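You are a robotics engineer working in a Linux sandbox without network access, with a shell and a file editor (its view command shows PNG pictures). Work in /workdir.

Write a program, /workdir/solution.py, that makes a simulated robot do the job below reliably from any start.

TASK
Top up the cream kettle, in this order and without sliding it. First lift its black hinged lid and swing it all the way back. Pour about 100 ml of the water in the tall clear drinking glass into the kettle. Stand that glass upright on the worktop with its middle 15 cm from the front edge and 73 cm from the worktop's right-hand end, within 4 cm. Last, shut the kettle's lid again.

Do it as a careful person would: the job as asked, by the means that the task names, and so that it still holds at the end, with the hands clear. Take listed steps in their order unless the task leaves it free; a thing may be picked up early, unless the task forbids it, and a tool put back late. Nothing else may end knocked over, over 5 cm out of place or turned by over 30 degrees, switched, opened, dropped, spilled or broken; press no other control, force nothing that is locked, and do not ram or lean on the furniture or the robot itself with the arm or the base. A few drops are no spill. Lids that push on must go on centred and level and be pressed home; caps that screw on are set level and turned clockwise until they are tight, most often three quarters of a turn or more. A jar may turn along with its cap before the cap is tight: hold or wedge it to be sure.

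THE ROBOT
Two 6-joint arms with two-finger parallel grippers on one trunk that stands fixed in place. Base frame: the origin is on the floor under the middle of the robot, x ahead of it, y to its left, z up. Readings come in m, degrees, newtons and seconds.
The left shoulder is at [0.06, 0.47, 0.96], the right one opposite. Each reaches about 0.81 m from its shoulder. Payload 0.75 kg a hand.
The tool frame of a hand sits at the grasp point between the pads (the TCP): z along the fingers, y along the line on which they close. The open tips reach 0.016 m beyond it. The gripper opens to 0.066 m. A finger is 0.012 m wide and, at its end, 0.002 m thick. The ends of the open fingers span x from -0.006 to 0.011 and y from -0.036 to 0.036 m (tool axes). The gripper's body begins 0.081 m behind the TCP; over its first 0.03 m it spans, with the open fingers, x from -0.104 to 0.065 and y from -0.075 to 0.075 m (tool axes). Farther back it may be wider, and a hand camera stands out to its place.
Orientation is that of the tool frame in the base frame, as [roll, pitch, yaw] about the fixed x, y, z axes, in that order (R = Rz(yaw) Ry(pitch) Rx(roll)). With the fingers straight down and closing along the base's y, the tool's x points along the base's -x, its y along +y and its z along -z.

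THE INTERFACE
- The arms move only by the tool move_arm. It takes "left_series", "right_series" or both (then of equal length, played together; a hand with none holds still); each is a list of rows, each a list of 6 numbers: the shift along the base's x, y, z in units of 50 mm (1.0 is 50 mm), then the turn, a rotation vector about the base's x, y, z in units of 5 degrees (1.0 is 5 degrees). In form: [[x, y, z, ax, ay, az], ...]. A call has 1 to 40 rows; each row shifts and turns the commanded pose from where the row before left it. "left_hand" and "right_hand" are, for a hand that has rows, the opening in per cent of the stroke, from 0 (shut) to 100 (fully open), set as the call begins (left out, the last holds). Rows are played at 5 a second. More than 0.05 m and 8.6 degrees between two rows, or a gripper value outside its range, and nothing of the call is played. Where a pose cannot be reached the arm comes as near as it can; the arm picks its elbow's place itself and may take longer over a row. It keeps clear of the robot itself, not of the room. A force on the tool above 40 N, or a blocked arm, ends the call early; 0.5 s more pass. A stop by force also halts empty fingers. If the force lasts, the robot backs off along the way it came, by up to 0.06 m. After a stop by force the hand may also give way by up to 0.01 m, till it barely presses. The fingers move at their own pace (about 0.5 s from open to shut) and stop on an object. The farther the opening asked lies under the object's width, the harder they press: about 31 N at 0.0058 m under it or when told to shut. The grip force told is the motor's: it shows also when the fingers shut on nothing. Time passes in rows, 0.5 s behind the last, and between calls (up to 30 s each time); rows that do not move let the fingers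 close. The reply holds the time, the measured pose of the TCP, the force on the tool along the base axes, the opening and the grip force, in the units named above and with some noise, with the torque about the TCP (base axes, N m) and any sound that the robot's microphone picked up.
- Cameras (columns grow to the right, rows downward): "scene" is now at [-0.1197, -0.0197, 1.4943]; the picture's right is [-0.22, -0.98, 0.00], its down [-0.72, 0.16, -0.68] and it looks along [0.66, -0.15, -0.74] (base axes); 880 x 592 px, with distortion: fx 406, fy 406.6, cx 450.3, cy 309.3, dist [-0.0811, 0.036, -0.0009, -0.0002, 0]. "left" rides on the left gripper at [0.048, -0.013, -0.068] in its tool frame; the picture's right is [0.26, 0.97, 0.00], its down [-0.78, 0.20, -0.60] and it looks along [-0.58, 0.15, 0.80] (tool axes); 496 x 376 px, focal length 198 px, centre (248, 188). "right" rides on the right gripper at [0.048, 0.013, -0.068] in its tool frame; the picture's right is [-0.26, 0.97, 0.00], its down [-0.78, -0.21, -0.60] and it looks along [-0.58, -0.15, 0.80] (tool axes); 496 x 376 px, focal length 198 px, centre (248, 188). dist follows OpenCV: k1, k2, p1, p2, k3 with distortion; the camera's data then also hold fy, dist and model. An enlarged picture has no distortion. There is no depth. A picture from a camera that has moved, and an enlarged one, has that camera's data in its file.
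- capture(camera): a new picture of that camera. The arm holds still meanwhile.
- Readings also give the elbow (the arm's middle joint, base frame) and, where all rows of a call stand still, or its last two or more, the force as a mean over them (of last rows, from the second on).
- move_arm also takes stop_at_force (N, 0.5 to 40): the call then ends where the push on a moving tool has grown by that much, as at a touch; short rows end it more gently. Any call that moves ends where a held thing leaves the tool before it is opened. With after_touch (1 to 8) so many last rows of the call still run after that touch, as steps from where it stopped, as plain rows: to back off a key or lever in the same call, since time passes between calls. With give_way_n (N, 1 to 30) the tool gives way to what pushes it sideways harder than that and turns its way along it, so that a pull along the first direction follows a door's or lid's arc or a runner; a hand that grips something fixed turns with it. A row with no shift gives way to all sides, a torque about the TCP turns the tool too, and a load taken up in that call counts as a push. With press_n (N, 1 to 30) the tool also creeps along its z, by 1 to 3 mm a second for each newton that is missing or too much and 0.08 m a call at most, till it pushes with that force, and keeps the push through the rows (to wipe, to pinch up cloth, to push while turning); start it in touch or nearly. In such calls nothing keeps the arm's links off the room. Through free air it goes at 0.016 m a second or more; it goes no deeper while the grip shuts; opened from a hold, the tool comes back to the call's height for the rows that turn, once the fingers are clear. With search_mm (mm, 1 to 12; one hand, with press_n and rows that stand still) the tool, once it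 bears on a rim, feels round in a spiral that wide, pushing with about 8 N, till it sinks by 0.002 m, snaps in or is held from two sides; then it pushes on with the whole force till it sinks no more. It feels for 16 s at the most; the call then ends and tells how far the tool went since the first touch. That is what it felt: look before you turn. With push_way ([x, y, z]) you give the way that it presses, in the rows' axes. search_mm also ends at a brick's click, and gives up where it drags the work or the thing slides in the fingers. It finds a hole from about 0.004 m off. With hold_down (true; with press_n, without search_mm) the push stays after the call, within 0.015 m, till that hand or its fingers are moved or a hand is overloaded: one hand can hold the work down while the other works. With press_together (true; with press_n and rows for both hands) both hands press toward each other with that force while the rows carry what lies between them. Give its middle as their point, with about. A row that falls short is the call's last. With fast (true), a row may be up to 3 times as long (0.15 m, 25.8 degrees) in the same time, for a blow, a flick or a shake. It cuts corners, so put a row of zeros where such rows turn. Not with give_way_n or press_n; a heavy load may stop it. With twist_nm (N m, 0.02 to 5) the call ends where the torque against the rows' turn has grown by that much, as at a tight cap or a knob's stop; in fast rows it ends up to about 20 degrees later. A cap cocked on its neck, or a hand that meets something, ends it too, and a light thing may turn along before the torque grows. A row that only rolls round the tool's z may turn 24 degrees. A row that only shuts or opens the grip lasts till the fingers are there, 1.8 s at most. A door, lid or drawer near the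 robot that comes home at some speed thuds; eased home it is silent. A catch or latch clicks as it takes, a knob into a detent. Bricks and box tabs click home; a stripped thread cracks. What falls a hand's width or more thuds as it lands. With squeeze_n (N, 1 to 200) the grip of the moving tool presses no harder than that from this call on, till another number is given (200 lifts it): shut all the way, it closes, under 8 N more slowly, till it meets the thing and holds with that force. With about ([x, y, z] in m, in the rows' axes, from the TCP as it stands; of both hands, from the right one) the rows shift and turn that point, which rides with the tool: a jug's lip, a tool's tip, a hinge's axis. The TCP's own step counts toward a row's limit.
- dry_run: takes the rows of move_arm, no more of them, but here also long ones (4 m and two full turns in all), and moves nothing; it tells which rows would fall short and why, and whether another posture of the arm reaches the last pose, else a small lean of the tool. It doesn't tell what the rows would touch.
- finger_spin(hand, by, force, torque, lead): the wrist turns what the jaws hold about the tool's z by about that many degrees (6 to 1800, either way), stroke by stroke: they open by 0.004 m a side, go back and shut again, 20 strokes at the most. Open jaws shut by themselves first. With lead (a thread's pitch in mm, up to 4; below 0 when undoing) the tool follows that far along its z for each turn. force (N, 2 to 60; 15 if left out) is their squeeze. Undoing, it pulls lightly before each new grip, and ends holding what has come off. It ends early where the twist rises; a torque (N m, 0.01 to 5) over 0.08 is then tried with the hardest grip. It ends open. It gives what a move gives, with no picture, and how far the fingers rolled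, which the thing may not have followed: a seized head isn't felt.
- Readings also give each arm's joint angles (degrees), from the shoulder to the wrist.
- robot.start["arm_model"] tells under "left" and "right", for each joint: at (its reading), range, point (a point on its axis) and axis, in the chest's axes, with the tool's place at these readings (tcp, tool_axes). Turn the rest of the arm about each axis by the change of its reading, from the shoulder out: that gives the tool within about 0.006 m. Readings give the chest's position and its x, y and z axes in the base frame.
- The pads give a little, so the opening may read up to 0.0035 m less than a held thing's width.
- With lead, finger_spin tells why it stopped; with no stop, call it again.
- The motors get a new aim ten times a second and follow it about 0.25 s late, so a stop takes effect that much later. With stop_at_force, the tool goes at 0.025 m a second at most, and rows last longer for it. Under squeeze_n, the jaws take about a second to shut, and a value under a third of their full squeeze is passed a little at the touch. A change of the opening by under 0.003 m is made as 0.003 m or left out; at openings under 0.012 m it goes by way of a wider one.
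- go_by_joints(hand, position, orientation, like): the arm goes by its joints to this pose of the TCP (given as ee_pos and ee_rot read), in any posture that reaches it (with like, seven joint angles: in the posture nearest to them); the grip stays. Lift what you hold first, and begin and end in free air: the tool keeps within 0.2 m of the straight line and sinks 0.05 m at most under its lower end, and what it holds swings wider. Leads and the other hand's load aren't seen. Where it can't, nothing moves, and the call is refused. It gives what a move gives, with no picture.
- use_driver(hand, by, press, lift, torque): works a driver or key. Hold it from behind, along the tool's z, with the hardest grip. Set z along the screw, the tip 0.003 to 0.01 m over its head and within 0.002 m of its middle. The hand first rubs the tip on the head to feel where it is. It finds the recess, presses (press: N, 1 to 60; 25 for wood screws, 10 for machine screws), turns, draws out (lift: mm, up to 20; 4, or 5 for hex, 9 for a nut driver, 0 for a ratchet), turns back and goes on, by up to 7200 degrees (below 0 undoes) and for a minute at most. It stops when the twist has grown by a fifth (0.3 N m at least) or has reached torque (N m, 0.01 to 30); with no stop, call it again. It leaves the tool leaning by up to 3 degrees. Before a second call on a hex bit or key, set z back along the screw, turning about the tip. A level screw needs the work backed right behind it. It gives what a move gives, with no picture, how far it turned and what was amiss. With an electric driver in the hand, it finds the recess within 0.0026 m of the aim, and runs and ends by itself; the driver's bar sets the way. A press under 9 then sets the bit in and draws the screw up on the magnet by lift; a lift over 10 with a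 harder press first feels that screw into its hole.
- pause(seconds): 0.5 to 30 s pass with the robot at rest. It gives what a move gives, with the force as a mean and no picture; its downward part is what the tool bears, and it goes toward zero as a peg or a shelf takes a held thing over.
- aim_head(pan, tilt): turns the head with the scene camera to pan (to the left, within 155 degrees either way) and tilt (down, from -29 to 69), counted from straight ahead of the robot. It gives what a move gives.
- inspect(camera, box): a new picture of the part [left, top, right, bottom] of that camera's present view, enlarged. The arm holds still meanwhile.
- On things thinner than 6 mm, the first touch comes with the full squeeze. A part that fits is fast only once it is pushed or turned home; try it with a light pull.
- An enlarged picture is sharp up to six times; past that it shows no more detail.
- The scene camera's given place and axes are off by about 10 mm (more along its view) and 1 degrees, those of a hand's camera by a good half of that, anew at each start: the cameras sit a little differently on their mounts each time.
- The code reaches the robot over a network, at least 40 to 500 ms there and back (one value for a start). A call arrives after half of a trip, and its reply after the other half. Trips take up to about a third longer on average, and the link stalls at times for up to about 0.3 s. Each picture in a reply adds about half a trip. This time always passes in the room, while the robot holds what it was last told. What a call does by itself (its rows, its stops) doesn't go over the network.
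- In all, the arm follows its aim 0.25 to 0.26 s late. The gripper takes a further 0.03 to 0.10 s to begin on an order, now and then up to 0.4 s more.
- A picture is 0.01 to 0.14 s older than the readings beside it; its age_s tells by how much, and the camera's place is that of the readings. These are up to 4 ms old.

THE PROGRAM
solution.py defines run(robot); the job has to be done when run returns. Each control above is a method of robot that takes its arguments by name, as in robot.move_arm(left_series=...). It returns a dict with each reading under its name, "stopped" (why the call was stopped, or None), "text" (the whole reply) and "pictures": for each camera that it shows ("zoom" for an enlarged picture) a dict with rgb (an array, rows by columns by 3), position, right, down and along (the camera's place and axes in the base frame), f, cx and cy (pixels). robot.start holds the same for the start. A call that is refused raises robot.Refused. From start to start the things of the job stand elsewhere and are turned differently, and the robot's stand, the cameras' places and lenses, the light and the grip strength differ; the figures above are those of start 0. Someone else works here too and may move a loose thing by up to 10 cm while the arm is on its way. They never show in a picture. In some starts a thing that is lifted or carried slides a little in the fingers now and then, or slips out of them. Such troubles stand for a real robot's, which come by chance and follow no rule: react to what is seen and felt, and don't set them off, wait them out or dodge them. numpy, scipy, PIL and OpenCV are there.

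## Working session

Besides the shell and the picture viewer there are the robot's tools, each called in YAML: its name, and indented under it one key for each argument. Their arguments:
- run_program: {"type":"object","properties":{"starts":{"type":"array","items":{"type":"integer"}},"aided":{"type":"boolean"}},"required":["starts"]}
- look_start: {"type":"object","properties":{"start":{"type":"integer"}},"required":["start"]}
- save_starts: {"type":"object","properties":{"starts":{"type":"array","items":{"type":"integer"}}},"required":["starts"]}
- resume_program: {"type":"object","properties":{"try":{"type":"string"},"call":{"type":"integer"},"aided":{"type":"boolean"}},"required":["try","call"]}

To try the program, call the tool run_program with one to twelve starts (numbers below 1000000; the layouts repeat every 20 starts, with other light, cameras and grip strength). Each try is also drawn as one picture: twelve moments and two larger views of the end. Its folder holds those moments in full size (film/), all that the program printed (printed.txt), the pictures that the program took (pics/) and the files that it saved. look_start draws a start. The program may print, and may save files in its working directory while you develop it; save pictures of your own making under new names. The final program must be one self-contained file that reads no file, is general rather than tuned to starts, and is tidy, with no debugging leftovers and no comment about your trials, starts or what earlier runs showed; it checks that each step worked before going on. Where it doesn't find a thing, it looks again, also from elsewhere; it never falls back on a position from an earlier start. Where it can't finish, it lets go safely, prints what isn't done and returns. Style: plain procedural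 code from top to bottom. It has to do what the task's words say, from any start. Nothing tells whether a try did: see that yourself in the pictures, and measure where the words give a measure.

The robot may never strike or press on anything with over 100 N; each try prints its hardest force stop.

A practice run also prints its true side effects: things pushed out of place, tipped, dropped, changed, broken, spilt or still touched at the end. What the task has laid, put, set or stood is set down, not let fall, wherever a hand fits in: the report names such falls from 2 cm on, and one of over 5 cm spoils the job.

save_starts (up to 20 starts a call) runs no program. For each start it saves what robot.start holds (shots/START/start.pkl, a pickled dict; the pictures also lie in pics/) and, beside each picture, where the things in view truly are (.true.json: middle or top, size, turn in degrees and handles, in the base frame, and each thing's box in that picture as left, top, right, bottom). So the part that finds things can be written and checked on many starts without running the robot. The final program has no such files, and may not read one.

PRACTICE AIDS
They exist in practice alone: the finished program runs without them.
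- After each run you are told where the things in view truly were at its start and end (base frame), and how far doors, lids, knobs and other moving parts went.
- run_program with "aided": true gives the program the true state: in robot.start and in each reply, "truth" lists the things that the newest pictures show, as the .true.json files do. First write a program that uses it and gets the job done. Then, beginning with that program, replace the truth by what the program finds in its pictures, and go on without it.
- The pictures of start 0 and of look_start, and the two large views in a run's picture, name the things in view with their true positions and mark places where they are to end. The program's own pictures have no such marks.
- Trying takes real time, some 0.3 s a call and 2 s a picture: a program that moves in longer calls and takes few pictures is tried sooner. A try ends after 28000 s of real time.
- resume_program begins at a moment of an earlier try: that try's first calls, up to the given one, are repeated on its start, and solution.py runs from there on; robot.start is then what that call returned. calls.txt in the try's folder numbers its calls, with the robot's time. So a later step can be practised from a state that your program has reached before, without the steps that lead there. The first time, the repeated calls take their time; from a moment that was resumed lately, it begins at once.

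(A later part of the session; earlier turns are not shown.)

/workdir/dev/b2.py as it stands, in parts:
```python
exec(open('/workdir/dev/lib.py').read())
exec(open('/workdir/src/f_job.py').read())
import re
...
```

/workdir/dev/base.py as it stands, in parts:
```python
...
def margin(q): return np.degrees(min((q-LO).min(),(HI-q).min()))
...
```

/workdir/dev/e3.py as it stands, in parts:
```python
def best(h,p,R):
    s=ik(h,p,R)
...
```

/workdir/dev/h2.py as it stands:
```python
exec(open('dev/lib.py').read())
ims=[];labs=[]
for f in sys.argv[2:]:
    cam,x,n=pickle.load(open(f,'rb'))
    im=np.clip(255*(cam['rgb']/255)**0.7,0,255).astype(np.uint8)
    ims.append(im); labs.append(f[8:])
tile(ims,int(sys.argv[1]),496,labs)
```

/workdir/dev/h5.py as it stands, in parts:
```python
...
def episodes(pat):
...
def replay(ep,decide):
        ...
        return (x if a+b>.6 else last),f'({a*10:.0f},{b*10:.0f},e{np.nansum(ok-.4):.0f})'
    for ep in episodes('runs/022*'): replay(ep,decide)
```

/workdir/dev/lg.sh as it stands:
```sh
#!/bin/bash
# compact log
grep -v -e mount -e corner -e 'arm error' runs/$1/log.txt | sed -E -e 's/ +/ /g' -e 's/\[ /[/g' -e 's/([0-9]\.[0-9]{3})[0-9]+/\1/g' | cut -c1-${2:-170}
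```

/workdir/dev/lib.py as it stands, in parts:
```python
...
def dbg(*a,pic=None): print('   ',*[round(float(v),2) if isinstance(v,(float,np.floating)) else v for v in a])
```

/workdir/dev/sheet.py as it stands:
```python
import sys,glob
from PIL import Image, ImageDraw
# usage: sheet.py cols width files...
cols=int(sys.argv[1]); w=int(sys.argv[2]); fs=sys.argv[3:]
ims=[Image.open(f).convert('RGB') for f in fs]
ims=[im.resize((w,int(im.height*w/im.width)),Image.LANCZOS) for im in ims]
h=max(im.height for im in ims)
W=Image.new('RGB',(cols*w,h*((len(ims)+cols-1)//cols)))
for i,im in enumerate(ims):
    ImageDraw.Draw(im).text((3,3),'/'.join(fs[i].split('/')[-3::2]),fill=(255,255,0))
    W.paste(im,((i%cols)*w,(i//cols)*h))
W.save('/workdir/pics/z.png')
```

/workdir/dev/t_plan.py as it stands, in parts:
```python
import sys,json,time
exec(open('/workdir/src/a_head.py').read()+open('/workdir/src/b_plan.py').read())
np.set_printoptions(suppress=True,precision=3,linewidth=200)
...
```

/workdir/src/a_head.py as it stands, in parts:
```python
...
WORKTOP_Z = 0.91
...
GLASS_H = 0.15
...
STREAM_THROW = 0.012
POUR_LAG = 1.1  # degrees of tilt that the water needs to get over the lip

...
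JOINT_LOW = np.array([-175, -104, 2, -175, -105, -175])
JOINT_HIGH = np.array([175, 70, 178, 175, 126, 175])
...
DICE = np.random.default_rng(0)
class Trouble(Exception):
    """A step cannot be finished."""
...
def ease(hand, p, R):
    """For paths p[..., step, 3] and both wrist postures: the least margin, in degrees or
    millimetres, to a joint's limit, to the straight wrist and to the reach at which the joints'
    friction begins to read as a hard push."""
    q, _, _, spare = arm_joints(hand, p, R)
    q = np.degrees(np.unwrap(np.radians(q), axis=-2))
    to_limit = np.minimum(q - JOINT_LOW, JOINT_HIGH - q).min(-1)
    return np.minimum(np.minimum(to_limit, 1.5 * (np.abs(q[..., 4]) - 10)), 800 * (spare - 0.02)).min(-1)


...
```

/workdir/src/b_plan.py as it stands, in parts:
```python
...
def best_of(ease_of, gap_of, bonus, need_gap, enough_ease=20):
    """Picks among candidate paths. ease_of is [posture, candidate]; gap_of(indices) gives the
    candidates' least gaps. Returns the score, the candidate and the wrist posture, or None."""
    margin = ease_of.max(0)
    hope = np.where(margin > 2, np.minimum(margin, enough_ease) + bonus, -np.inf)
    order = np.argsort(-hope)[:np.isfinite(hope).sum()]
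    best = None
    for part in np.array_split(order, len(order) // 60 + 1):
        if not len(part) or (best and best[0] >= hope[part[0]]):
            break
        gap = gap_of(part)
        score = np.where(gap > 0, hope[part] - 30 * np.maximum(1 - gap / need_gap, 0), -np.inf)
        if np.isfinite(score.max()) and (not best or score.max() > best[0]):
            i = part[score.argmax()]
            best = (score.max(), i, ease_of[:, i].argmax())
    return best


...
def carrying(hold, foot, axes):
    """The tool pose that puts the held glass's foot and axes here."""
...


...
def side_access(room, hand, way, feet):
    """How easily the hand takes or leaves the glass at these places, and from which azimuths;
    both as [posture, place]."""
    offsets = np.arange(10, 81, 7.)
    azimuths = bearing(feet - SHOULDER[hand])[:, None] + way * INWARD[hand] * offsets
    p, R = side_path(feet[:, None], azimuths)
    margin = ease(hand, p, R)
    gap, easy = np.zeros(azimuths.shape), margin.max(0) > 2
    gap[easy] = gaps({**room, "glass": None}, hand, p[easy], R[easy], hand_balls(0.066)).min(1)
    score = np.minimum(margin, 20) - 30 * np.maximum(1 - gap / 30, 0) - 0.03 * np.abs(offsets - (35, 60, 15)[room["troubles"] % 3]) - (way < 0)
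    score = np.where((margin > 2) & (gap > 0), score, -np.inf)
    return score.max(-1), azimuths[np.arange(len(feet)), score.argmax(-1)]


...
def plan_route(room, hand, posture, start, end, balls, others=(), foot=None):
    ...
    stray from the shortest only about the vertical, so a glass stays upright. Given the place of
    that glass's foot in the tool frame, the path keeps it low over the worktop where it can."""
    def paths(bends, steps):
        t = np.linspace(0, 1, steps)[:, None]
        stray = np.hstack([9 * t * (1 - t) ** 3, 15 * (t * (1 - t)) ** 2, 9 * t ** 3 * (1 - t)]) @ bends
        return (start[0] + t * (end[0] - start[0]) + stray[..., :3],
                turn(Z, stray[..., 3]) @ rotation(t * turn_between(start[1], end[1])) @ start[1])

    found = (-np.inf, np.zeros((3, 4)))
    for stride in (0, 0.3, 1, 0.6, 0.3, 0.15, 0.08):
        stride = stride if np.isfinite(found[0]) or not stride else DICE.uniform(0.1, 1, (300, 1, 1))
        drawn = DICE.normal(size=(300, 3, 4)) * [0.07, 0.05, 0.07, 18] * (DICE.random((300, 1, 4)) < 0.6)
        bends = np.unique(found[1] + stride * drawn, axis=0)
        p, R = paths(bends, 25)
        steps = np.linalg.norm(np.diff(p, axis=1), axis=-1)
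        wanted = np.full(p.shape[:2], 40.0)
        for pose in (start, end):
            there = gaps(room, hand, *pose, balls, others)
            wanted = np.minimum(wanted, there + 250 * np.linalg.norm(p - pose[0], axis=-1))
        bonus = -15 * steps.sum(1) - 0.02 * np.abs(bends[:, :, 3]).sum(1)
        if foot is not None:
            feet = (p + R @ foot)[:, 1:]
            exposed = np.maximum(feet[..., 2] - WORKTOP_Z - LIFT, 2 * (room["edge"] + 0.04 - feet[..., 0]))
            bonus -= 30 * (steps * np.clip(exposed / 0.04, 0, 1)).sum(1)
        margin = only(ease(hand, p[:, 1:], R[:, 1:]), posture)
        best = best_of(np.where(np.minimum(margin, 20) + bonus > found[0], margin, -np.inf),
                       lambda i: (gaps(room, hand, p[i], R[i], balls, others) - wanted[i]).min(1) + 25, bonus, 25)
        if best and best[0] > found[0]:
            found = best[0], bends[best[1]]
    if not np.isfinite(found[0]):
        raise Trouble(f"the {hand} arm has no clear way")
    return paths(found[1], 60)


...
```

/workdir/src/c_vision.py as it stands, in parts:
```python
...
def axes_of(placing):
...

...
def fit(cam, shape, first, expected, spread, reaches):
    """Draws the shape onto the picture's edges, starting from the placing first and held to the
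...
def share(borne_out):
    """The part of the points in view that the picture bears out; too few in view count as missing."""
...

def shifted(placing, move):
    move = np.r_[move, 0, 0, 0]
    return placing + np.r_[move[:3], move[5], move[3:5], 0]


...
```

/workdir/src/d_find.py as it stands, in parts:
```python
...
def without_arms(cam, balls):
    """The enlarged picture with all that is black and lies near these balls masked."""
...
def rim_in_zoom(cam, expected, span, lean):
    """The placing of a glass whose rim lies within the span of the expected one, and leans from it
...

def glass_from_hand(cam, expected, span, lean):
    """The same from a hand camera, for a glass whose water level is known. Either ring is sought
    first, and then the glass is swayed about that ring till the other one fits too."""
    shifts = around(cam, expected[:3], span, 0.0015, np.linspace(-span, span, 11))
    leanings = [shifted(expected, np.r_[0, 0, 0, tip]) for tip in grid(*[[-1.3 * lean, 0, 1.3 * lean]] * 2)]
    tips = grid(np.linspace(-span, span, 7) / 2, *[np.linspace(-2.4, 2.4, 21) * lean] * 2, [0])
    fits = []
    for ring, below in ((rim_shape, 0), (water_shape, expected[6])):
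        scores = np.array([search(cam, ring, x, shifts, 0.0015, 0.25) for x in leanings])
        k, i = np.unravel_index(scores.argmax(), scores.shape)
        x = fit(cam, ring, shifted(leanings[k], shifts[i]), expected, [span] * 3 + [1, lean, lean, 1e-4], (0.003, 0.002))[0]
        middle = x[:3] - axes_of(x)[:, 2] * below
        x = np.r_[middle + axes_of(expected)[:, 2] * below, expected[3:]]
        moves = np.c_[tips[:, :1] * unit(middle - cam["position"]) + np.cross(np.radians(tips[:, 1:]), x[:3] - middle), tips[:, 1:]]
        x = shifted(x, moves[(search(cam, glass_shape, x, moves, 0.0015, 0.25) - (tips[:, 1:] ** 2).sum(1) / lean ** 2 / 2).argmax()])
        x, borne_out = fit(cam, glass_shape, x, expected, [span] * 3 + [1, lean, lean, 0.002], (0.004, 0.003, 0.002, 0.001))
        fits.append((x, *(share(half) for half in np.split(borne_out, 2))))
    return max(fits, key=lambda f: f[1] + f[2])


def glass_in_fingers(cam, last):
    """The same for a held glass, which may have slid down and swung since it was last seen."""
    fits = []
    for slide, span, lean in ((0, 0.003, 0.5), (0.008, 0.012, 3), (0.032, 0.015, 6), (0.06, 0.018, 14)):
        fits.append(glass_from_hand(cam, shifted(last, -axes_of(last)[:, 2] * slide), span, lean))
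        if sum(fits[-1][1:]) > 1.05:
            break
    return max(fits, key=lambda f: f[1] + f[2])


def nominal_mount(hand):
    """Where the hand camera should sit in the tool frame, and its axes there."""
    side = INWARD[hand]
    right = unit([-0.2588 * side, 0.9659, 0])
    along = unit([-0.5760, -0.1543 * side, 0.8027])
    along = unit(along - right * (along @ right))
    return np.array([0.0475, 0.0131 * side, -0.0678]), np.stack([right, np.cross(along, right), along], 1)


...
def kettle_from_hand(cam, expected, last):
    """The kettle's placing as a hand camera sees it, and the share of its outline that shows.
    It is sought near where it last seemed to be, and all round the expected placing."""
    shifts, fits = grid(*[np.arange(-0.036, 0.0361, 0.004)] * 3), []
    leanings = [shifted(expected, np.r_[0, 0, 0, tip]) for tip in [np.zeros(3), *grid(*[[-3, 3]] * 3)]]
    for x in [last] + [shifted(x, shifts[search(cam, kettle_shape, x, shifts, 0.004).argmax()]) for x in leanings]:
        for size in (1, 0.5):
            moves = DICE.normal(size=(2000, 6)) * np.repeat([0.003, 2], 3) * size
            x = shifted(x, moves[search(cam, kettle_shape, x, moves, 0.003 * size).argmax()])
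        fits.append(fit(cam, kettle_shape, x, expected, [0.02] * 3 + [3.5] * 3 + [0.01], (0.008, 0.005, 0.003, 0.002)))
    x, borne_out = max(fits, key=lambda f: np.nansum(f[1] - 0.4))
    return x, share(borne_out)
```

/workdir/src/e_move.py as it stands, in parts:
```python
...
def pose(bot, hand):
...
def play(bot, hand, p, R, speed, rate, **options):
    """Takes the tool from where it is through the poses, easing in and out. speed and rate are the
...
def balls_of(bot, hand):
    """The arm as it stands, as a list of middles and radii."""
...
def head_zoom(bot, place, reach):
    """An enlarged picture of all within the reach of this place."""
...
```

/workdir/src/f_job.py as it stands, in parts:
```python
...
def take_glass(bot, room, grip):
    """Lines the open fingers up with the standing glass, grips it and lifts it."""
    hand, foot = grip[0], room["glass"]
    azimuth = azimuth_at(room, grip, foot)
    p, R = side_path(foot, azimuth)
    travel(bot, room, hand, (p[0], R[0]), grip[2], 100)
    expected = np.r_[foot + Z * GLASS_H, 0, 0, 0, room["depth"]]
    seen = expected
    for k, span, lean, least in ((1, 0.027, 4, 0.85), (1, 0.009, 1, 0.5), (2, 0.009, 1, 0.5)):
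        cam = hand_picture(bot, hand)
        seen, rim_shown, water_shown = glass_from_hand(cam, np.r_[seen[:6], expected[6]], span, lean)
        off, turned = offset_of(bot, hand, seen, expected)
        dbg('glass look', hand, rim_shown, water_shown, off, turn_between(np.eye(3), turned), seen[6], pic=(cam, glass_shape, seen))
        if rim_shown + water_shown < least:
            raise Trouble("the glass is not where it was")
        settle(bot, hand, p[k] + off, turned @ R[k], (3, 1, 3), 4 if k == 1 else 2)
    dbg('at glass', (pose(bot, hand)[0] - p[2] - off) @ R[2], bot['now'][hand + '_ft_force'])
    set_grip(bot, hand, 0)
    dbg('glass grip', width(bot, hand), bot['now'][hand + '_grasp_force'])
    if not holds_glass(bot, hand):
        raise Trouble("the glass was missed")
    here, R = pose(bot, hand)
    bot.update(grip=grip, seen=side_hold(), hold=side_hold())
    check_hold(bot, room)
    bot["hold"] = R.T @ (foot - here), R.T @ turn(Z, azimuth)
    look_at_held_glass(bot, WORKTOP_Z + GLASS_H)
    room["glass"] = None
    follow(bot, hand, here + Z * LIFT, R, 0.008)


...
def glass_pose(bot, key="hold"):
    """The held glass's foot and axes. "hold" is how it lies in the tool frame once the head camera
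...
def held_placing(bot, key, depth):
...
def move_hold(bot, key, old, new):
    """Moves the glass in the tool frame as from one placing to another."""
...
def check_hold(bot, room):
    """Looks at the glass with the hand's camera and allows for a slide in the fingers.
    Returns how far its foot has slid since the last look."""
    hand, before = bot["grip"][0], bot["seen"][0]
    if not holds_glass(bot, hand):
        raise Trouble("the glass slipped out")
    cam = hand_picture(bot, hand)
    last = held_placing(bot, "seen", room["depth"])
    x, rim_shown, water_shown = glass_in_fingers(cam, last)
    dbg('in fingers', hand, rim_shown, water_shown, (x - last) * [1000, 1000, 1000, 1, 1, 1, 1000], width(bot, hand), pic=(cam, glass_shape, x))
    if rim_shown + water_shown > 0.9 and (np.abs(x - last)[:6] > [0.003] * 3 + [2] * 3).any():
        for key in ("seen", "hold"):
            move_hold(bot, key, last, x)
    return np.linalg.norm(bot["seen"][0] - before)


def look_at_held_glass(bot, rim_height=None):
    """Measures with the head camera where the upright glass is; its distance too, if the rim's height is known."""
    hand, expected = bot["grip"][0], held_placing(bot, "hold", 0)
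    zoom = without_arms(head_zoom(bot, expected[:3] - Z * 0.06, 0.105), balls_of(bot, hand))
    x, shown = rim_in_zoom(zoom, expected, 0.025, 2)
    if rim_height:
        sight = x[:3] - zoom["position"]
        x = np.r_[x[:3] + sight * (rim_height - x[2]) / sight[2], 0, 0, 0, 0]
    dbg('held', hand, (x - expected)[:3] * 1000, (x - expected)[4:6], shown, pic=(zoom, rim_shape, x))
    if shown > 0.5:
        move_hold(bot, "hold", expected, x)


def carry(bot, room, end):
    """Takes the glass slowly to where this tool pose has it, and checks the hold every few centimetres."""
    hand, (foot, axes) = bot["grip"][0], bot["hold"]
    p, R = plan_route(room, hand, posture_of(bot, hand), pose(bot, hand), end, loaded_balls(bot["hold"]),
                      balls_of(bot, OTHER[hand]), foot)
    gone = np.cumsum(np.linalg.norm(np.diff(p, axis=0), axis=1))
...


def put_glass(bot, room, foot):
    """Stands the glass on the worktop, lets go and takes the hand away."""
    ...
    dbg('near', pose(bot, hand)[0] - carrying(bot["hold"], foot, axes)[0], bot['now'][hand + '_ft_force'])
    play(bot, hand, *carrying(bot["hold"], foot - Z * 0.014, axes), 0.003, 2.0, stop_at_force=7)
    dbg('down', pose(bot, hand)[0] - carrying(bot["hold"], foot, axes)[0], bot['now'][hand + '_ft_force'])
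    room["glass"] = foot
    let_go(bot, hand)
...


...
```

```bash
cd /workdir && cat > dev/h6.py <<'EOF'
import sys; sys.argv=sys.argv[:1]+['x']+sys.argv[1:]
exec(open('dev/h5.py').read())
def decide(cam,last):
    fits=[]
    for slide,span,lean in ((0,.003,.5),(.006,.006,1.5),(.016,.009,3),(.032,.014,6),(.06,.018,14)):
        x,a,b=glass_from_hand(cam,shifted(last,-axes_of(last)[:,2]*slide),span,lean)
        ok=fit(cam,glass_shape,x,x,[1e-5]*7,(.001,))[1]
        e=np.nansum(ok-.4); fits.append((e,x,a,b,np.linalg.norm((x-last)[:3])*1000))
    e,x,a,b,d=max(fits,key=lambda f:f[0]-(4+.1*f[4])*(f is not fits[0]))
    far=max([f[0] for f in fits if f[4]>12]+[-99])
    return (x if e>5 else last),f'({e:.0f}|{fits[0][0]:.0f}|{far:.0f})'
for ep in episodes('runs/022*'): replay(ep,decide)
EOF
time python3 dev/h6.py; grep -h -e held runs/022_start88/log.txt runs/022_start90/log.txt runs/022_start93/log.txt | cut -c1-100
```

```text
022_start88/d12 -1/2/1°(25|25|-1) 3/4/2°(12|3|-4) 3/4/2°(4|4|-0) 3/4/2°(8|8|-7) 4/3/2°(11|11|1) 6/6/6°(13|-12|-5) 6/6/6°(15|15|-4) 6/6/6°(-0|-0|-11) 6/6/6°(11|11|-11) 6/6/6°(9|9|-9)
022_start88/d33 1/2/1°(22|16|11) 25/3/2°(16|-13|16) 25/3/2°(15|15|-1) 58/1/2°(12|-14|12) 58/1/2°(13|13|1) 58/1/1°(21|15|-5)
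022_start88/d49 -0/1/0°(22|22|-3) -0/1/0°(17|17|10) -0/1/0°(33|33|6)
022_start88/d61 -1/2/1°(25|17|-8) -1/1/1°(32|32|2) -1/2/1°(26|26|7) -1/2/1°(28|28|-1) -1/2/1°(28|28|-1) -1/2/1°(32|32|5) -1/2/1°(28|28|9)
022_start89/d12 -0/2/0°(22|17|5) 1/2/1°(26|26|-2) 0/2/1°(25|25|14) 0/3/0°(21|21|2) 1/2/1°(15|10|-1) 1/2/1°(24|24|-2) 1/2/1°(24|24|4) 1/2/1°(22|22|3) 0/2/1°(27|27|12)
022_start89/d32 1/3/1°(28|20|9) 1/3/1°(24|24|9) 0/3/2°(22|22|-0) 0/3/2°(19|19|7) 0/3/2°(22|22|4) 0/3/2°(26|26|3) 0/2/2°(26|26|-3) 0/3/2°(25|25|5)
022_start90/d12 0/0/0°(21|21|-17) 3/6/0°(23|15|-8) 4/7/4°(12|3|-14) 7/8/4°(17|17|-9) 7/8/4°(27|27|-7) 7/8/4°(5|5|-13) 7/8/4°(3|3|-17) 7/8/4°(-1|-1|-11) 7/8/4°(9|9|-13) 7/8/4°(2|2|-12)
022_start90/d33 -1/2/1°(22|22|-8) -2/2/1°(14|14|-5) -0/3/1°(10|10|-1) -0/5/2°(17|13|-4) -0/5/2°(13|13|-6) -0/4/2°(15|8|1) -0/4/2°(13|13|-5)
022_start91/d12 1/1/0°(10|10|2) 0/2/0°(18|18|2) 0/2/0°(13|13|-2) 0/1/0°(13|13|-3) -2/2/0°(23|23|3) -0/1/0°(17|17|3)
022_start91/d26 -2/1/1°(8|8|-9) -0/2/1°(29|20|-7) -0/2/1°(29|29|-9) -0/1/2°(17|17|-7) -0/2/2°(17|17|-5) -0/2/2°(1|1|-5) -0/1/2°(7|7|1) -0/1/2°(9|9|-3) -0/1/1°(11|11|-6)
022_start92/d12 -1/1/0°(15|15|-9) -1/3/0°(18|18|-6) -3/3/0°(13|13|-8) -3/3/0°(20|20|3) -4/3/0°(21|21|6) -5/3/0°(13|13|6)
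022_start92/d27 -0/1/0°(11|11|7) -2/1/0°(19|19|-3) -2/2/0°(18|18|14) -2/3/0°(8|8|1) -2/3/0°(-1|-1|2) -1/3/0°(19|19|-3)
022_start92/d44 -1/1/0°(17|17|3) -0/2/0°(12|12|3) -0/2/0°(11|11|11) -0/2/0°(16|16|6) -0/2/0°(19|19|9) -0/1/0°(15|15|3) -1/1/0°(18|18|8)
022_start92/d59 -1/1/0°(10|10|-10) -1/2/0°(13|8|-0) -1/2/0°(9|9|-3)
022_start93/d12 -1/1/0°(17|17|16) -1/1/0°(23|23|-4) -1/1/1°(27|27|6) -1/1/1°(28|28|-3) -1/1/1°(28|28|0) -1/1/0°(31|31|-4)
022_start93/d26 1/4/3°(23|12|3) 1/3/2°(15|15|-3) 1/3/2°(2|2|-2) 0/2/2°(9|9|3) 0/0/2°(13|13|-4) 1/3/2°(7|7|-10) 1/3/2°(-1|-1|4) 1/3/2°(3|-6|4) 3/4/2°(16|11|-17)
022_start93/d47 -0/2/2°(23|18|-5) -0/1/2°(18|18|2)
022_start94/d12 -0/1/0°(9|9|-5) 0/1/0°(14|14|1) -1/2/0°(17|17|4) -1/1/1°(12|12|-5) 0/2/0°(11|11|7) 2/2/0°(15|15|6) 3/3/0°(13|13|-3) 3/2/0°(19|19|-19)
022_start94/d31 0/0/2°(20|14|-11) 1/2/1°(15|15|-9) 1/2/2°(15|15|-10) 1/2/2°(20|20|-9) 1/2/1°(22|22|-4) 2/2/2°(23|23|-9)
022_start95/d12 -1/1/0°(15|15|3) -2/2/0°(14|14|0) -3/2/0°(13|13|-3) -3/2/0°(10|10|-1) -2/1/0°(7|7|1) -2/1/1°(3|-4|2) -2/2/0°(17|17|0) -2/2/0°(18|18|7)
022_start95/d31 -2/1/0°(18|18|-7) -2/1/0°(23|23|-8) -2/1/0°(20|20|-10) -2/1/0°(18|18|-9) -2/1/0°(24|24|-11)
[55] d13 held right [ 1.6604 -0.6134  0.    ] [-0. -0.] 0.964
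[65] d18 held right [ 3.4376 -1.1735  6.4533] [-0.2991 -1.2039] 0.926
[81] d26 held right [-3.8824 -0.4044 -5.0421] [ 0.2788 -1.0251] 0.967
[83] d27 held right [-0.1035 -0.2383 -0.0048] [ 0.053 -0.128] 0.966
[105] d34 held right [-0.8625 -0.5518  0.    ] [0. 0.] 0.951
[117] d42 held right [-1.816  -5.6973  1.3301] [-0.3198  0.2129] 0.781
[119] d43 held right [0.96   0.6382 0.7209] [-0.2922  0.006 ] 0.781
[141] d50 held right [-0.4966 -0.0413  0.    ] [0. 0.] 0.955
[147] d54 held right [-0.6077 -2.8621  1.0985] [ 0.1879 -1.5671] 0.955
[149] d55 held right [-0.245   0.3084 -0.6559] [0.4705 0.1878] 0.93
[173] d62 held right [ 0.4321 -0.3018  0.    ] [-0.  0.] 0.935
[187] d69 held right [-1.6003 -3.342  -3.1876] [-0.4331  0.2377] 1.0
[189] d70 held right [ 0.3365 -0.1527  0.0927] [-0.1385  0.0071] 1.0
[57] d13 held right [ 1.3206 -0.3152  0.    ] [0. 0.] 0.917
[67] d18 held right [-2.0944 -4.9095 -3.0591] [-0.2326  1.5551] 0.857
[83] d26 held right [1.07   1.2821 0.5081] [-0.2853 -0.9506] 0.962
[85] d27 held right [ 0.5045 -0.0988  0.5352] [-0.2211 -0.1996] 0.96
[106] d34 held left [-0.1104  0.1978  0.    ] [-0. -0.] 0.957
[120] d41 held left [ 3.631  -7.1556  0.7519] [ 0.7157 -1.711 ] 0.884
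[122] d42 held left [-0.6172  0.982  -0.3579] [-0.5452 -0.3549] 0.951
[55] d13 held right [-0.1321 -0.0898  0.    ] [0. 0.] 1.0
[67] d19 held right [1.105  3.4629 2.8539] [ 1.0576 -1.5288] 1.0
[69] d20 held right [-0.1697 -0.1188 -0.5712] [-0.1544 -0.3483] 1.0
[90] d27 held left [ 1.0981 -0.7708  0.    ] [ 0. -0.] 0.875
[98] d31 held left [ -3.1936  -5.0966 -10.7804] [ 0.6094 -0.4656] 0.571
[114] d40 held left [-2.4901  6.3716  0.829 ] [-0.0867 -0.1386] 0.222
[116] d41 held left [-2.1017  6.759   1.383 ] [-0.0123 -0.2872] 0.214
[137] d48 held left [ 0.2858 -0.9994  0.    ] [-0.  0.] 0.88
[141] d50 held left [-1.0205 -1.609  -1.943 ] [ 0.1638 -0.7614] 0.885
[143] d51 held left [-0.2467  0.0405 -0.283 ] [ 0.2187 -0.4876] 0.781
real	3m44.829s
user	3m26.933s
sys	0m28.502s
```

```bash
cd /workdir && grep -e 'in fingers' -e held -e TROUBLE -e near -e down runs/022_start93/log.txt | sed -n 10,32p | cut -c1-130; python3 dev/h2.py 3 runs/022_start93/d{26,29,30,34,37,39}.pkl
```

```text
[70] near [-0.002  -0.0012  0.0024] [1.3, 7.8, 0.1]
[71] down [-0.0013 -0.0004 -0.0016] [-0.3, -5.1, -1.1]
[89] d26 in fingers left 0.857 0.75 [-1.061  -3.6039 -1.256  -0.0002  2.3985  1.135  -1.2194] 0.061
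[90] d27 held left [ 1.0981 -0.7708  0.    ] [ 0. -0.] 0.875
[93] d28 in fingers left 0.571 0.604 [ 0.521   0.6707  0.0737 -0.0001 -0.0928 -0.066  -0.317 ] 0.061
[95] d29 in fingers left 0.364 0.562 [ 1.3704  3.143   1.8548 -0.0003 -1.727  -0.5327 -1.0422] 0.061
[97] d30 in fingers left 0.65 0.646 [-0.3698  0.7594  0.5516 -0.0004 -0.0894  0.1341  0.1539] 0.061
[98] d31 held left [ -3.1936  -5.0966 -10.7804] [ 0.6094 -0.4656] 0.571
[105] d34 in fingers left 0.704 0.542 [ 0.8481 -0.4449 -1.1243  0.0009  0.4064 -0.0829  1.189 ] 0.061
[107] d35 in fingers left 0.4 0.521 [-0.2689  0.1638 -0.7863  0.      0.1253  0.0375  0.339 ] 0.06
[109] d36 in fingers left 0.292 0.625 [ -2.6887 -17.5671 -24.5541   0.0001   2.8967  -1.2064  -0.0941] 0.061
[110] d37 TROUBLE the glass has slid in the fingers
[111] d38 in fingers left 0.292 0.646 [-0.3768  0.0989 -0.1365 -0.0002 -0.0089  0.0413 -0.0923] 0.061
[113] d39 in fingers left 0.229 0.5 [-1.0149 -1.6697 -1.3157  0.0002  0.3551 -0.5961 -0.1848] 0.06
[114] d40 held left [-2.4901  6.3716  0.829 ] [-0.0867 -0.1386] 0.222
[116] d41 held left [-2.1017  6.759   1.383 ] [-0.0123 -0.2872] 0.214
[117] near [-0.0005 -0.0004  0.005 ] [1.8, 0.9, 4.0]
[118] down [ 0.0009  0.0004 -0.0152] [2.8, -1.4, 1.6]
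[136] d47 in fingers left 0.696 0.625 [-1.0994 -0.1908  0.5807 -0.0006  0.3917 -0.1617  0.6339] 0.06
[137] d48 held left [ 0.2858 -0.9994  0.    ] [-0.  0.] 0.88
[140] d49 in fingers left 0.714 0.562 [-1.0719 -0.447   0.4223 -0.0006  0.3377 -0.1693  0.2608] 0.06
[141] d50 held left [-1.0205 -1.609  -1.943 ] [ 0.1638 -0.7614] 0.885
[143] d51 held left [-0.2467  0.0405 -0.283 ] [ 0.2187 -0.4876] 0.781
```

View /workdir/pics/z.png

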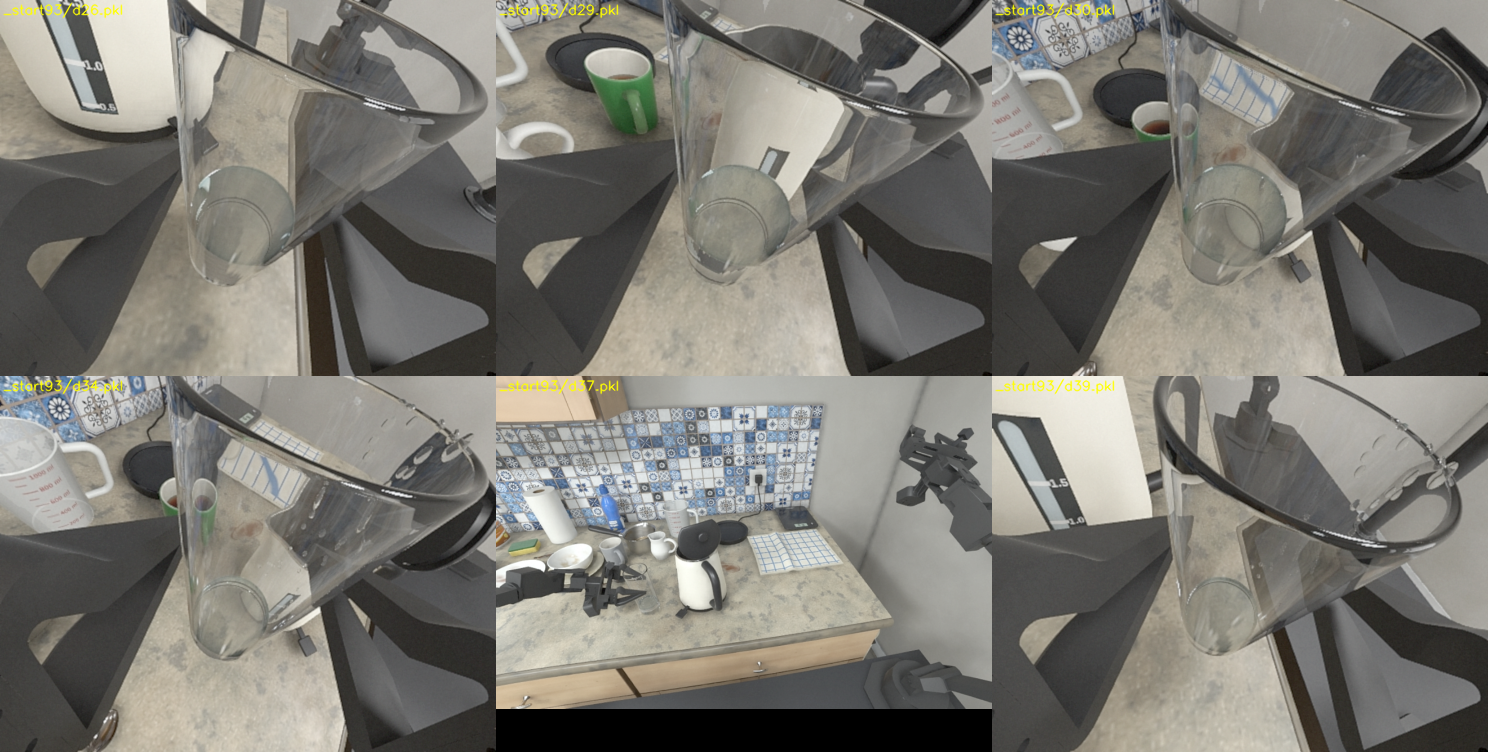

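```bash
cd /workdir && grep -h ' held ' runs/022*/log.txt | awk '{print $NF}' | sort -n | head -20 | tr '\n' ' '; python3 dev/sheet.py 4 370 runs/022_start93/d{31,40}_held.jpg runs/022_start92/d{60,20}_held.jpg
```

```text
0.214 0.222 0.308 0.312 0.391 0.478 0.542 0.571 0.66 0.71 0.756 0.781 0.781 0.781 0.8 0.8 0.808 0.846 0.852 0.857 
```

View /workdir/pics/z.png

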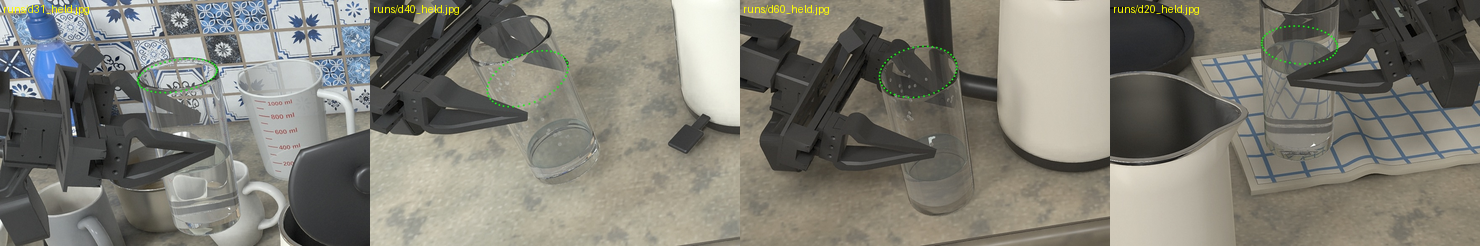

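```bash
cd /workdir && grep -h -e '] down' -e STOPPED runs/022*/log.txt runs/020*/log.txt | cut -c1-60 | awk '/STOPPED/{s="S";next}{gsub(/[][]/,"");printf "%s%.0f ",s,$5*1000;s=""}'; echo; bash dev/lg.sh 022_start88 150 | sed -n '/^\[10[0-9]\]/,/^\[15[0-9]\] d.. glass /p' | head -50
```

```text
S1 S8 S-3 S-0 S0 1 S-1 S-3 S6 S-0 -13 S0 -2 S-1 S-2 -15 S-1 S2 S0 S-4 S-1 S7 S-1 S2 S0 S2 S3 S-1 S1 S-1 S10 S6 S3 S-1 2 S-1 
[100] d32 glass look right 0.469 0.729 [-0.005 -0.010 -0.006] [5.387 0.850 0.000] 0.098
[102] at glass [-0.000 0.000 0.000] [-9.3, -7.6, 0.4]
[103] glass grip 0.061 32.6
[104] d33 in fingers right 0.438 0.729 [0.663 1.316 -1.360 -0.000 0.067 0.146 0.241] 0.061
[105] d34 held right [-0.862 -0.551 0. ] [0. 0.] 0.951
[106] carry [[0.18, -0.34, 0.02], [0.14, -0.32, 0.02], [0.07, -0.27, 0.03], [0.0, -0.2, 0.04], [-0.05, -0.12, 0.06], [-0.06, -0.04, 0.08], [-0.02, 0.0
[108] d35 in fingers right 0.605 0.604 [-3.705 3.885 -24.227 0.000 -0.426 -1.887 -0.177] 0.061
[109] d36 TROUBLE the glass has slid in the fingers
[110] d37 in fingers right 0.605 0.583 [-0.043 -0.393 -0.470 0. 0.023 0.026 0.193] 0.061
[110] carry [[0.1, -0.28, 0.0], [0.1, -0.28, 0.01], [0.1, -0.28, 0.01], [0.1, -0.28, 0.01], [0.1, -0.28, 0.02], [0.1, -0.28, 0.02], [0.1, -0.28, 0.03]
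[112] d38 in fingers right 0.703 0.458 [0.884 1.276 -33.696 -0.001 -0.653 1.191 0.226] 0.062
[113] d39 TROUBLE the glass has slid in the fingers
[114] d40 in fingers right 0.694 0.458 [-0.058 0.378 0.170 0. -0.014 0.002 -0.004] 0.062
[114] carry [[0.09, -0.28, -0.0], [0.09, -0.28, 0.0], [0.09, -0.28, 0.01], [0.09, -0.28, 0.01], [0.09, -0.28, 0.02], [0.09, -0.28, 0.02], [0.09, -0.28
[116] d41 in fingers right 0.8 0.438 [-0.709 0.783 0.794 0. 0.023 0.225 -0.149] 0.062
[117] d42 held right [-1.816 -5.697 1.330] [-0.319 0.212] 0.781
[119] d43 held right [0.96 0.638 0.720] [-0.292 0.006 ] 0.781
[120] near [-0.001 0.002 0.007] [-1.2, 0.2, 6.9]
[121] STOPPED move_arm stopped in row 5 (right hand): the force on the tool changed by as much as was asked; the commanded pose now lies on the row's 
[121] down [-0.000 0.000 0.007] [2.1, -1.1, -0.6]
[126] d44 kettle [0.405 -0.105 1.105 20.681 0.147 0.146 82.898] 0.822
[128] d45 glass [0.391 -0.284 1.059 -0. 0.125 0.113 0.097 ] 0.958 1.0 103.462
[128] STEP poured 95.43 lid 82.0 to goal [-0.047 -0.384 0. ]
[128] carry plan ('right', -1, 0) 11.968 pour -inf [0.439 0.1 0.91 ] 17.861 13.131
[131] d46 glass look right 0.771 0.771 [-0.002 -0.007 -0.005] [5.890 3.708 0.000] 0.097
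[134] d47 glass look right 0.469 0.917 [-0.001 -0.012 -0.004] [6.013 3.589 0.000] 0.097
[136] d48 glass look right 0.417 0.896 [-0.001 -0.011 -0.004 ] [6.095 3.593 0.000] 0.097
[138] at glass [0.000 -0.001 0.000] [-0.8, 2.1, -11.0]
[139] glass grip 0.06 33.1
[140] d49 in fingers right 0.643 0.667 [-0.772 -0.251 0.396 0.000 0.079 -0.067 -0.312 ] 0.06
[141] d50 held right [-0.496 -0.041 0. ] [0. 0.] 0.955
[143] d51 TROUBLE the right arm has no clear way
[144] d52 in fingers right 0.567 0.708 [-0.512 0.287 1.693 -0.000 0.212 -0.19 -0.511] 0.06
[144] carry [[0.1, -0.28, 0.02], [0.1, -0.28, 0.02], [0.1, -0.28, 0.03], [0.1, -0.28, 0.03], [0.1, -0.28, 0.03], [0.1, -0.28, 0.03], [0.1, -0.28, 0.03
[146] d53 in fingers right 0.733 0.854 [-1.011 0.862 0.213 0.000 -0.021 -0.218 0.186] 0.06
[147] d54 held right [-0.607 -2.862 1.098] [0.187 -1.567] 0.955
[149] d55 held right [-0.245 0.308 -0.655] [0.470 0.187] 0.93
[150] near [0.000 0.000 0.005] [0.5, 0.1, 4.9]
[151] STOPPED move_arm stopped in row 9 (right hand): the force on the tool changed by as much as was asked; the commanded pose now lies on the row's 
[151] down [0.001 -0.000 -0.003] [1.4, -0.4, -3.1]
[156] d56 kettle [0.405 -0.105 1.105 20.672 0.146 0.155 82.844 ] 0.822
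[158] d57 glass [0.389 -0.282 1.059 0.000 0.149 0.137 0.096] 0.958 0.958 103.683
```

```bash
cd /workdir && cp -r src src_v3 && python3 - <<'EOF'
import re
def sub(f,a,b,n=1):
    s=open(f).read(); assert s.count(a)>=1,(f,a); assert n!=1 or s.count(a)==1,(f,a,s.count(a)); open(f,'w').write(s.replace(a,b))
A,B,C,D,E,F=['src/'+n for n in ('a_head.py','b_plan.py','c_vision.py','d_find.py','e_move.py','f_job.py')]
sub(A,'POUR_LAG = 1.1','POUR_LAG = 0.6')
sub(A,'''    friction begins to read as a hard push."""''','''    friction begins to read as a hard push. A path that cannot be played gets minus infinity."""''')
sub(A,'''    to_limit = np.minimum(q - JOINT_LOW, JOINT_HIGH - q).min(-1)
    return np.minimum(np.minimum(to_limit, 1.5 * (np.abs(q[..., 4]) - 10)), 800 * (spare - 0.02)).min(-1)
''','''    margin = np.minimum(np.minimum(q - JOINT_LOW, JOINT_HIGH - q).min(-1), 1.5 * (np.abs(q[..., 4]) - 10))
    return np.where((margin > 2) & (spare > 0.012), np.minimum(margin, 800 * (spare - 0.02)), -np.inf).min(-1)
''')
sub(B,'''    margin = ease_of.max(0)
    hope = np.where(margin > 2, np.minimum(margin, enough_ease) + bonus, -np.inf)
''','''    hope = np.minimum(ease_of.max(0), enough_ease) + bonus
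''')
sub(B,'''    gap, easy = np.zeros(azimuths.shape), margin.max(0) > 2
''','''    gap, easy = np.zeros(azimuths.shape), np.isfinite(margin.max(0))
''')
sub(B,'''    score = np.minimum(margin, 20) - 30 * np.maximum(1 - gap / 30, 0) - 0.03 * np.abs(offsets - (35, 60, 15)[room["troubles"] % 3]) - (way < 0)
    score = np.where((margin > 2) & (gap > 0), score, -np.inf)
''','''    bonus = -0.03 * np.abs(offsets - (35, 60, 15)[room["troubles"] % 3]) - (way < 0)
    score = np.where(gap > 0, np.minimum(margin, 20) - 30 * np.maximum(1 - gap / 30, 0) + bonus, -np.inf)
''')
sub(B,'''    found = (-np.inf, np.zeros((3, 4)))
    for stride in (0, 0.3, 1, 0.6, 0.3, 0.15, 0.08):
        stride = stride if np.isfinite(found[0]) or not stride else DICE.uniform(0.1, 1, (300, 1, 1))
        drawn = DICE.normal(size=(300, 3, 4)) * [0.07, 0.05, 0.07, 18] * (DICE.random((300, 1, 4)) < 0.6)
        bends = np.unique(found[1] + stride * drawn, axis=0)
''','''    found, strides = (-np.inf, np.zeros((3, 4))), [0.08, 0.15, 0.3, 0.6, 1, 0.3]
    for _ in range(40):
        stride = strides.pop() if np.isfinite(found[0]) else np.linspace(0, 1.2, 300)[:, None, None]
        drawn = DICE.normal(size=(300, 3, 4)) * [0.07, 0.05, 0.07, 18] * (DICE.random((300, 1, 4)) < 0.6)
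        bends = found[1] + stride * drawn
''')
sub(B,'''            found = best[0], bends[best[1]]
    if not np.isfinite(found[0]):
        raise Trouble(f"the {hand} arm has no clear way")
    return paths(found[1], 60)
''','''            found = best[0], bends[best[1]]
        if not strides:
            return paths(found[1], 60)
    raise Trouble(f"the {hand} arm has no clear way")
''')
sub(C,'''def shifted(placing, move):''','''def support(borne_out):
    """By how much the points that the picture bears out outweigh those that it does not."""
    return np.nansum(borne_out - 0.4)


def shifted(placing, move):''')
sub(D,'''    x, borne_out = max(fits, key=lambda f: np.nansum(f[1] - 0.4))
''','''    x, borne_out = max(fits, key=lambda f: support(f[1]))
''')
sub(D,'''def glass_from_hand(cam, expected, span, lean):
    """The same from a hand camera, for a glass whose water level is known. Either ring is sought
    first, and then the glass is swayed about that ring till the other one fits too."""''','''def rings_shown(borne_out):
    return sum(share(ring) for ring in np.split(borne_out, 2))


def glass_from_hand(cam, expected, span, lean):
    """Fits a glass whose water level is known to a hand camera's picture. Either ring is sought
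    first, and then the glass is swayed about that ring till the other one fits too."""''')
sub(D,'''        x, borne_out = fit(cam, glass_shape, x, expected, [span] * 3 + [1, lean, lean, 0.002], (0.004, 0.003, 0.002, 0.001))
        fits.append((x, *(share(half) for half in np.split(borne_out, 2))))
    return max(fits, key=lambda f: f[1] + f[2])
''','''        fits.append(fit(cam, glass_shape, x, expected, [span] * 3 + [1, lean, lean, 0.002], (0.004, 0.003, 0.002, 0.001)))
    return max(fits, key=lambda f: rings_shown(f[1]))
''')
s=open(D).read(); i=s.index('def glass_in_fingers'); j=s.index('def nominal_mount')
open(D,'w').write(s[:i]+'''def glass_in_fingers(cam, last):
    """The placing of a held glass, which may have slid down and swung since it was last seen.
    The farther the slide, the more of the outline has to bear it out."""
    fits = []
    for slide, span, lean in ((0, 0.003, 0.5), (0.006, 0.006, 1.5), (0.016, 0.009, 3), (0.032, 0.014, 6), (0.06, 0.018, 14)):
        x, borne_out = glass_from_hand(cam, shifted(last, -axes_of(last)[:, 2] * slide), span, lean)
        doubt = 4 + 100 * np.linalg.norm((x - last)[:3]) if slide else 0
        fits.append((support(borne_out) - doubt, x if support(borne_out) > 5 else last))
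    dbg('supports', [round(float(f[0])) for f in fits])
    return max(fits, key=lambda f: f[0])[1]


'''+s[j:])
sub(F,'''        seen, rim_shown, water_shown = glass_from_hand(cam, np.r_[seen[:6], expected[6]], span, lean)''','''        seen, borne_out = glass_from_hand(cam, np.r_[seen[:6], expected[6]], span, lean)''')
sub(F,'''dbg('glass look', hand, rim_shown, water_shown, off''','''dbg('glass look', hand, rings_shown(borne_out), off''')
sub(F,'''        if rim_shown + water_shown < least:''','''        if rings_shown(borne_out) < least:''')
sub(F,'''    x, rim_shown, water_shown = glass_in_fingers(cam, last)
    dbg('in fingers', hand, rim_shown, water_shown, (x''','''    x = glass_in_fingers(cam, last)
    dbg('in fingers', hand, 0, 0, (x''')
sub(F,'''    if rim_shown + water_shown > 0.9 and (np.abs''','''    if (np.abs''')
sub(F,'look_at_held_glass(bot, WORKTOP_Z + GLASS_H)','look_at_held_glass(bot, standing=True)')
s=open(F).read(); i=s.index('def look_at_held_glass'); j=s.index('def carry(')
open(F,'w').write(s[:i]+'''def look_at_held_glass(bot, standing=False):
    """Measures with the head camera where the upright glass is. Its distance follows from its height
    while it stands, and from the place of its axis if it has slid far unnoticed."""
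    hand, expected = bot["grip"][0], held_placing(bot, "hold", 0)
    zoom = without_arms(head_zoom(bot, expected[:3] - Z * 0.04, 0.115), balls_of(bot, hand))
    for span, least, known, keys in ((0.025, 0.5, Z * standing, ["hold"]), (0.06, 0.65, X + Y, ["hold", "seen"])):
        x, shown = rim_in_zoom(zoom, expected, span, 0.1 if standing else 2)
        sight = x[:3] - zoom["position"]
        x[:3] += sight * ((expected - x)[:3] * known @ sight) / (sight * known @ sight + 1e-9)
        dbg('held', hand, span, (x - expected)[:3] * 1000, (x - expected)[4:6], shown, pic=(zoom, rim_shape, x))
        if shown > least:
            for key in keys:
                move_hold(bot, key, expected, x)
            return


'''+s[j:])
sub(F,'''    play(bot, hand, *carrying(bot["hold"], foot - Z * 0.014, axes), 0.003, 2.0, stop_at_force=7)
    dbg('down', pose(bot, hand)[0] - carrying(bot["hold"], foot, axes)[0], bot['now'][hand + '_ft_force'])
''','''    lower_till_it_stands(bot, hand)
''')
sub(F,'''def put_glass(bot, room, foot):''','''def lower_till_it_stands(bot, hand):
    """Lowers the glass till the worktop stops it: where that was expected, or else twice running."""
    for again in range(7):
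        here, R = pose(bot, hand)
        play(bot, hand, here - Z * 0.019, R, 0.003, 2.0, stop_at_force=7)
        sunk, above = here[2] - pose(bot, hand)[0][2], glass_pose(bot)[0][2] - WORKTOP_Z
        dbg('down', sunk, above, bot['now'][hand + '_ft_force'])
        if abs(above) < 0.005 or (again and sunk < 0.003):
            return
    raise Trouble("the glass did not meet the worktop")


def put_glass(bot, room, foot):''')
EOF
bash src/mk.sh; cat dev/t_route.py | head -40; cat dev/t_chain.py | head -40
```

```text
exec(open('/workdir/dev/lib.py').read())
_d=dbg; dbg=lambda *a,**k:None
def az(room,g,foot): return side_access(room,*g[:2],foot[None])[1][g[2],0]
def route(room,g,a,b):
    h=side_hold(); t=time.time(); oth=OTHER[g[0]]
    others=list(zip(*arm_balls(oth,*arm_pose(oth,np.array([5,-40,110,0,100,0.])),hand_balls(.066))))
    r={**room,'glass':None}
    p,R=plan_route(r,g[0],g[2],a,b,loaded_balls(h),others,h[0]); f=p+R@h[0]; ds=np.linalg.norm(np.diff(p,axis=0),axis=1)
    hi=f[1:,2]-.91>.05; off=f[1:,0]<room['edge']+.02
    return f'L{ds.sum()*100:.0f} high{ds[hi].sum()*100:.0f} off{ds[off].sum()*100:.0f} zmax{(f[:,2].max()-.91)*100:.0f} gap{gaps(r,g[0],p,R,loaded_balls(h)).min():.0f} ease{ease(g[0],p,R)[g[2]]:.0f} t{time.time()-t:.1f}'
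for s in (range(20) if len(sys.argv)<2 else map(int,sys.argv[1:])):
    room={**true_room(s),'lid':82,'eye':np.array([-.12,-.02,1.49])}; room['stood']=room['glass']
    out=[f"{s} k{(room['kettle']-[room['edge'],0,0])[0]:.2f} {int(room['yaw'])}"]
    to_pour=True; h=side_hold()
    for _ in range(5):
        g,foot=plan_carry(room,to_pour); a=carrying(h,room['glass']+Z*LIFT,turn(Z,az(room,g,room['glass'])))
        if foot is None:
            sc,opt=plan_pour(room,g,h); b=[x[0] for x in pour_path(room,h,opt,[0])]; out.append(f'{g[0][0]}{g[1]} POUR '+route(room,g,a,b)); a=b
            to_pour=False; g,foot=plan_carry(room,False,g)
        out.append(f'{g[0][0]}{g[1]} '+route(room,g,a,carrying(h,foot+Z*LIFT,turn(Z,az(room,g,foot)))))
        room['stood']=room['glass']=foot
        if np.linalg.norm(foot-goal_of(room))<.01: break
    print(' | '.join(out),flush=True)
from lib import *
for s in (range(20) if len(sys.argv)<2 else map(int,sys.argv[1:])):
    room={**true_room(s),'lid':82,'eye':np.array([-.12,-.02,1.49])}; room['stood']=room['glass']
    print(s,'kettle',(room['kettle']-[room['edge'],0,0])[:2].round(2),int(room['yaw']),'edge',round(room['edge'],2)); t=time.time()
    to_pour=True
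    for _ in range(5):
        g,foot=plan_carry(room,to_pour)
        if foot is None:
            to_pour=False; g,foot=plan_carry(room,False,g)
        room['stood']=room['glass']=foot
        if np.linalg.norm(foot-goal_of(room))<.01: break
    print('    t',round(time.time()-t,1))
```

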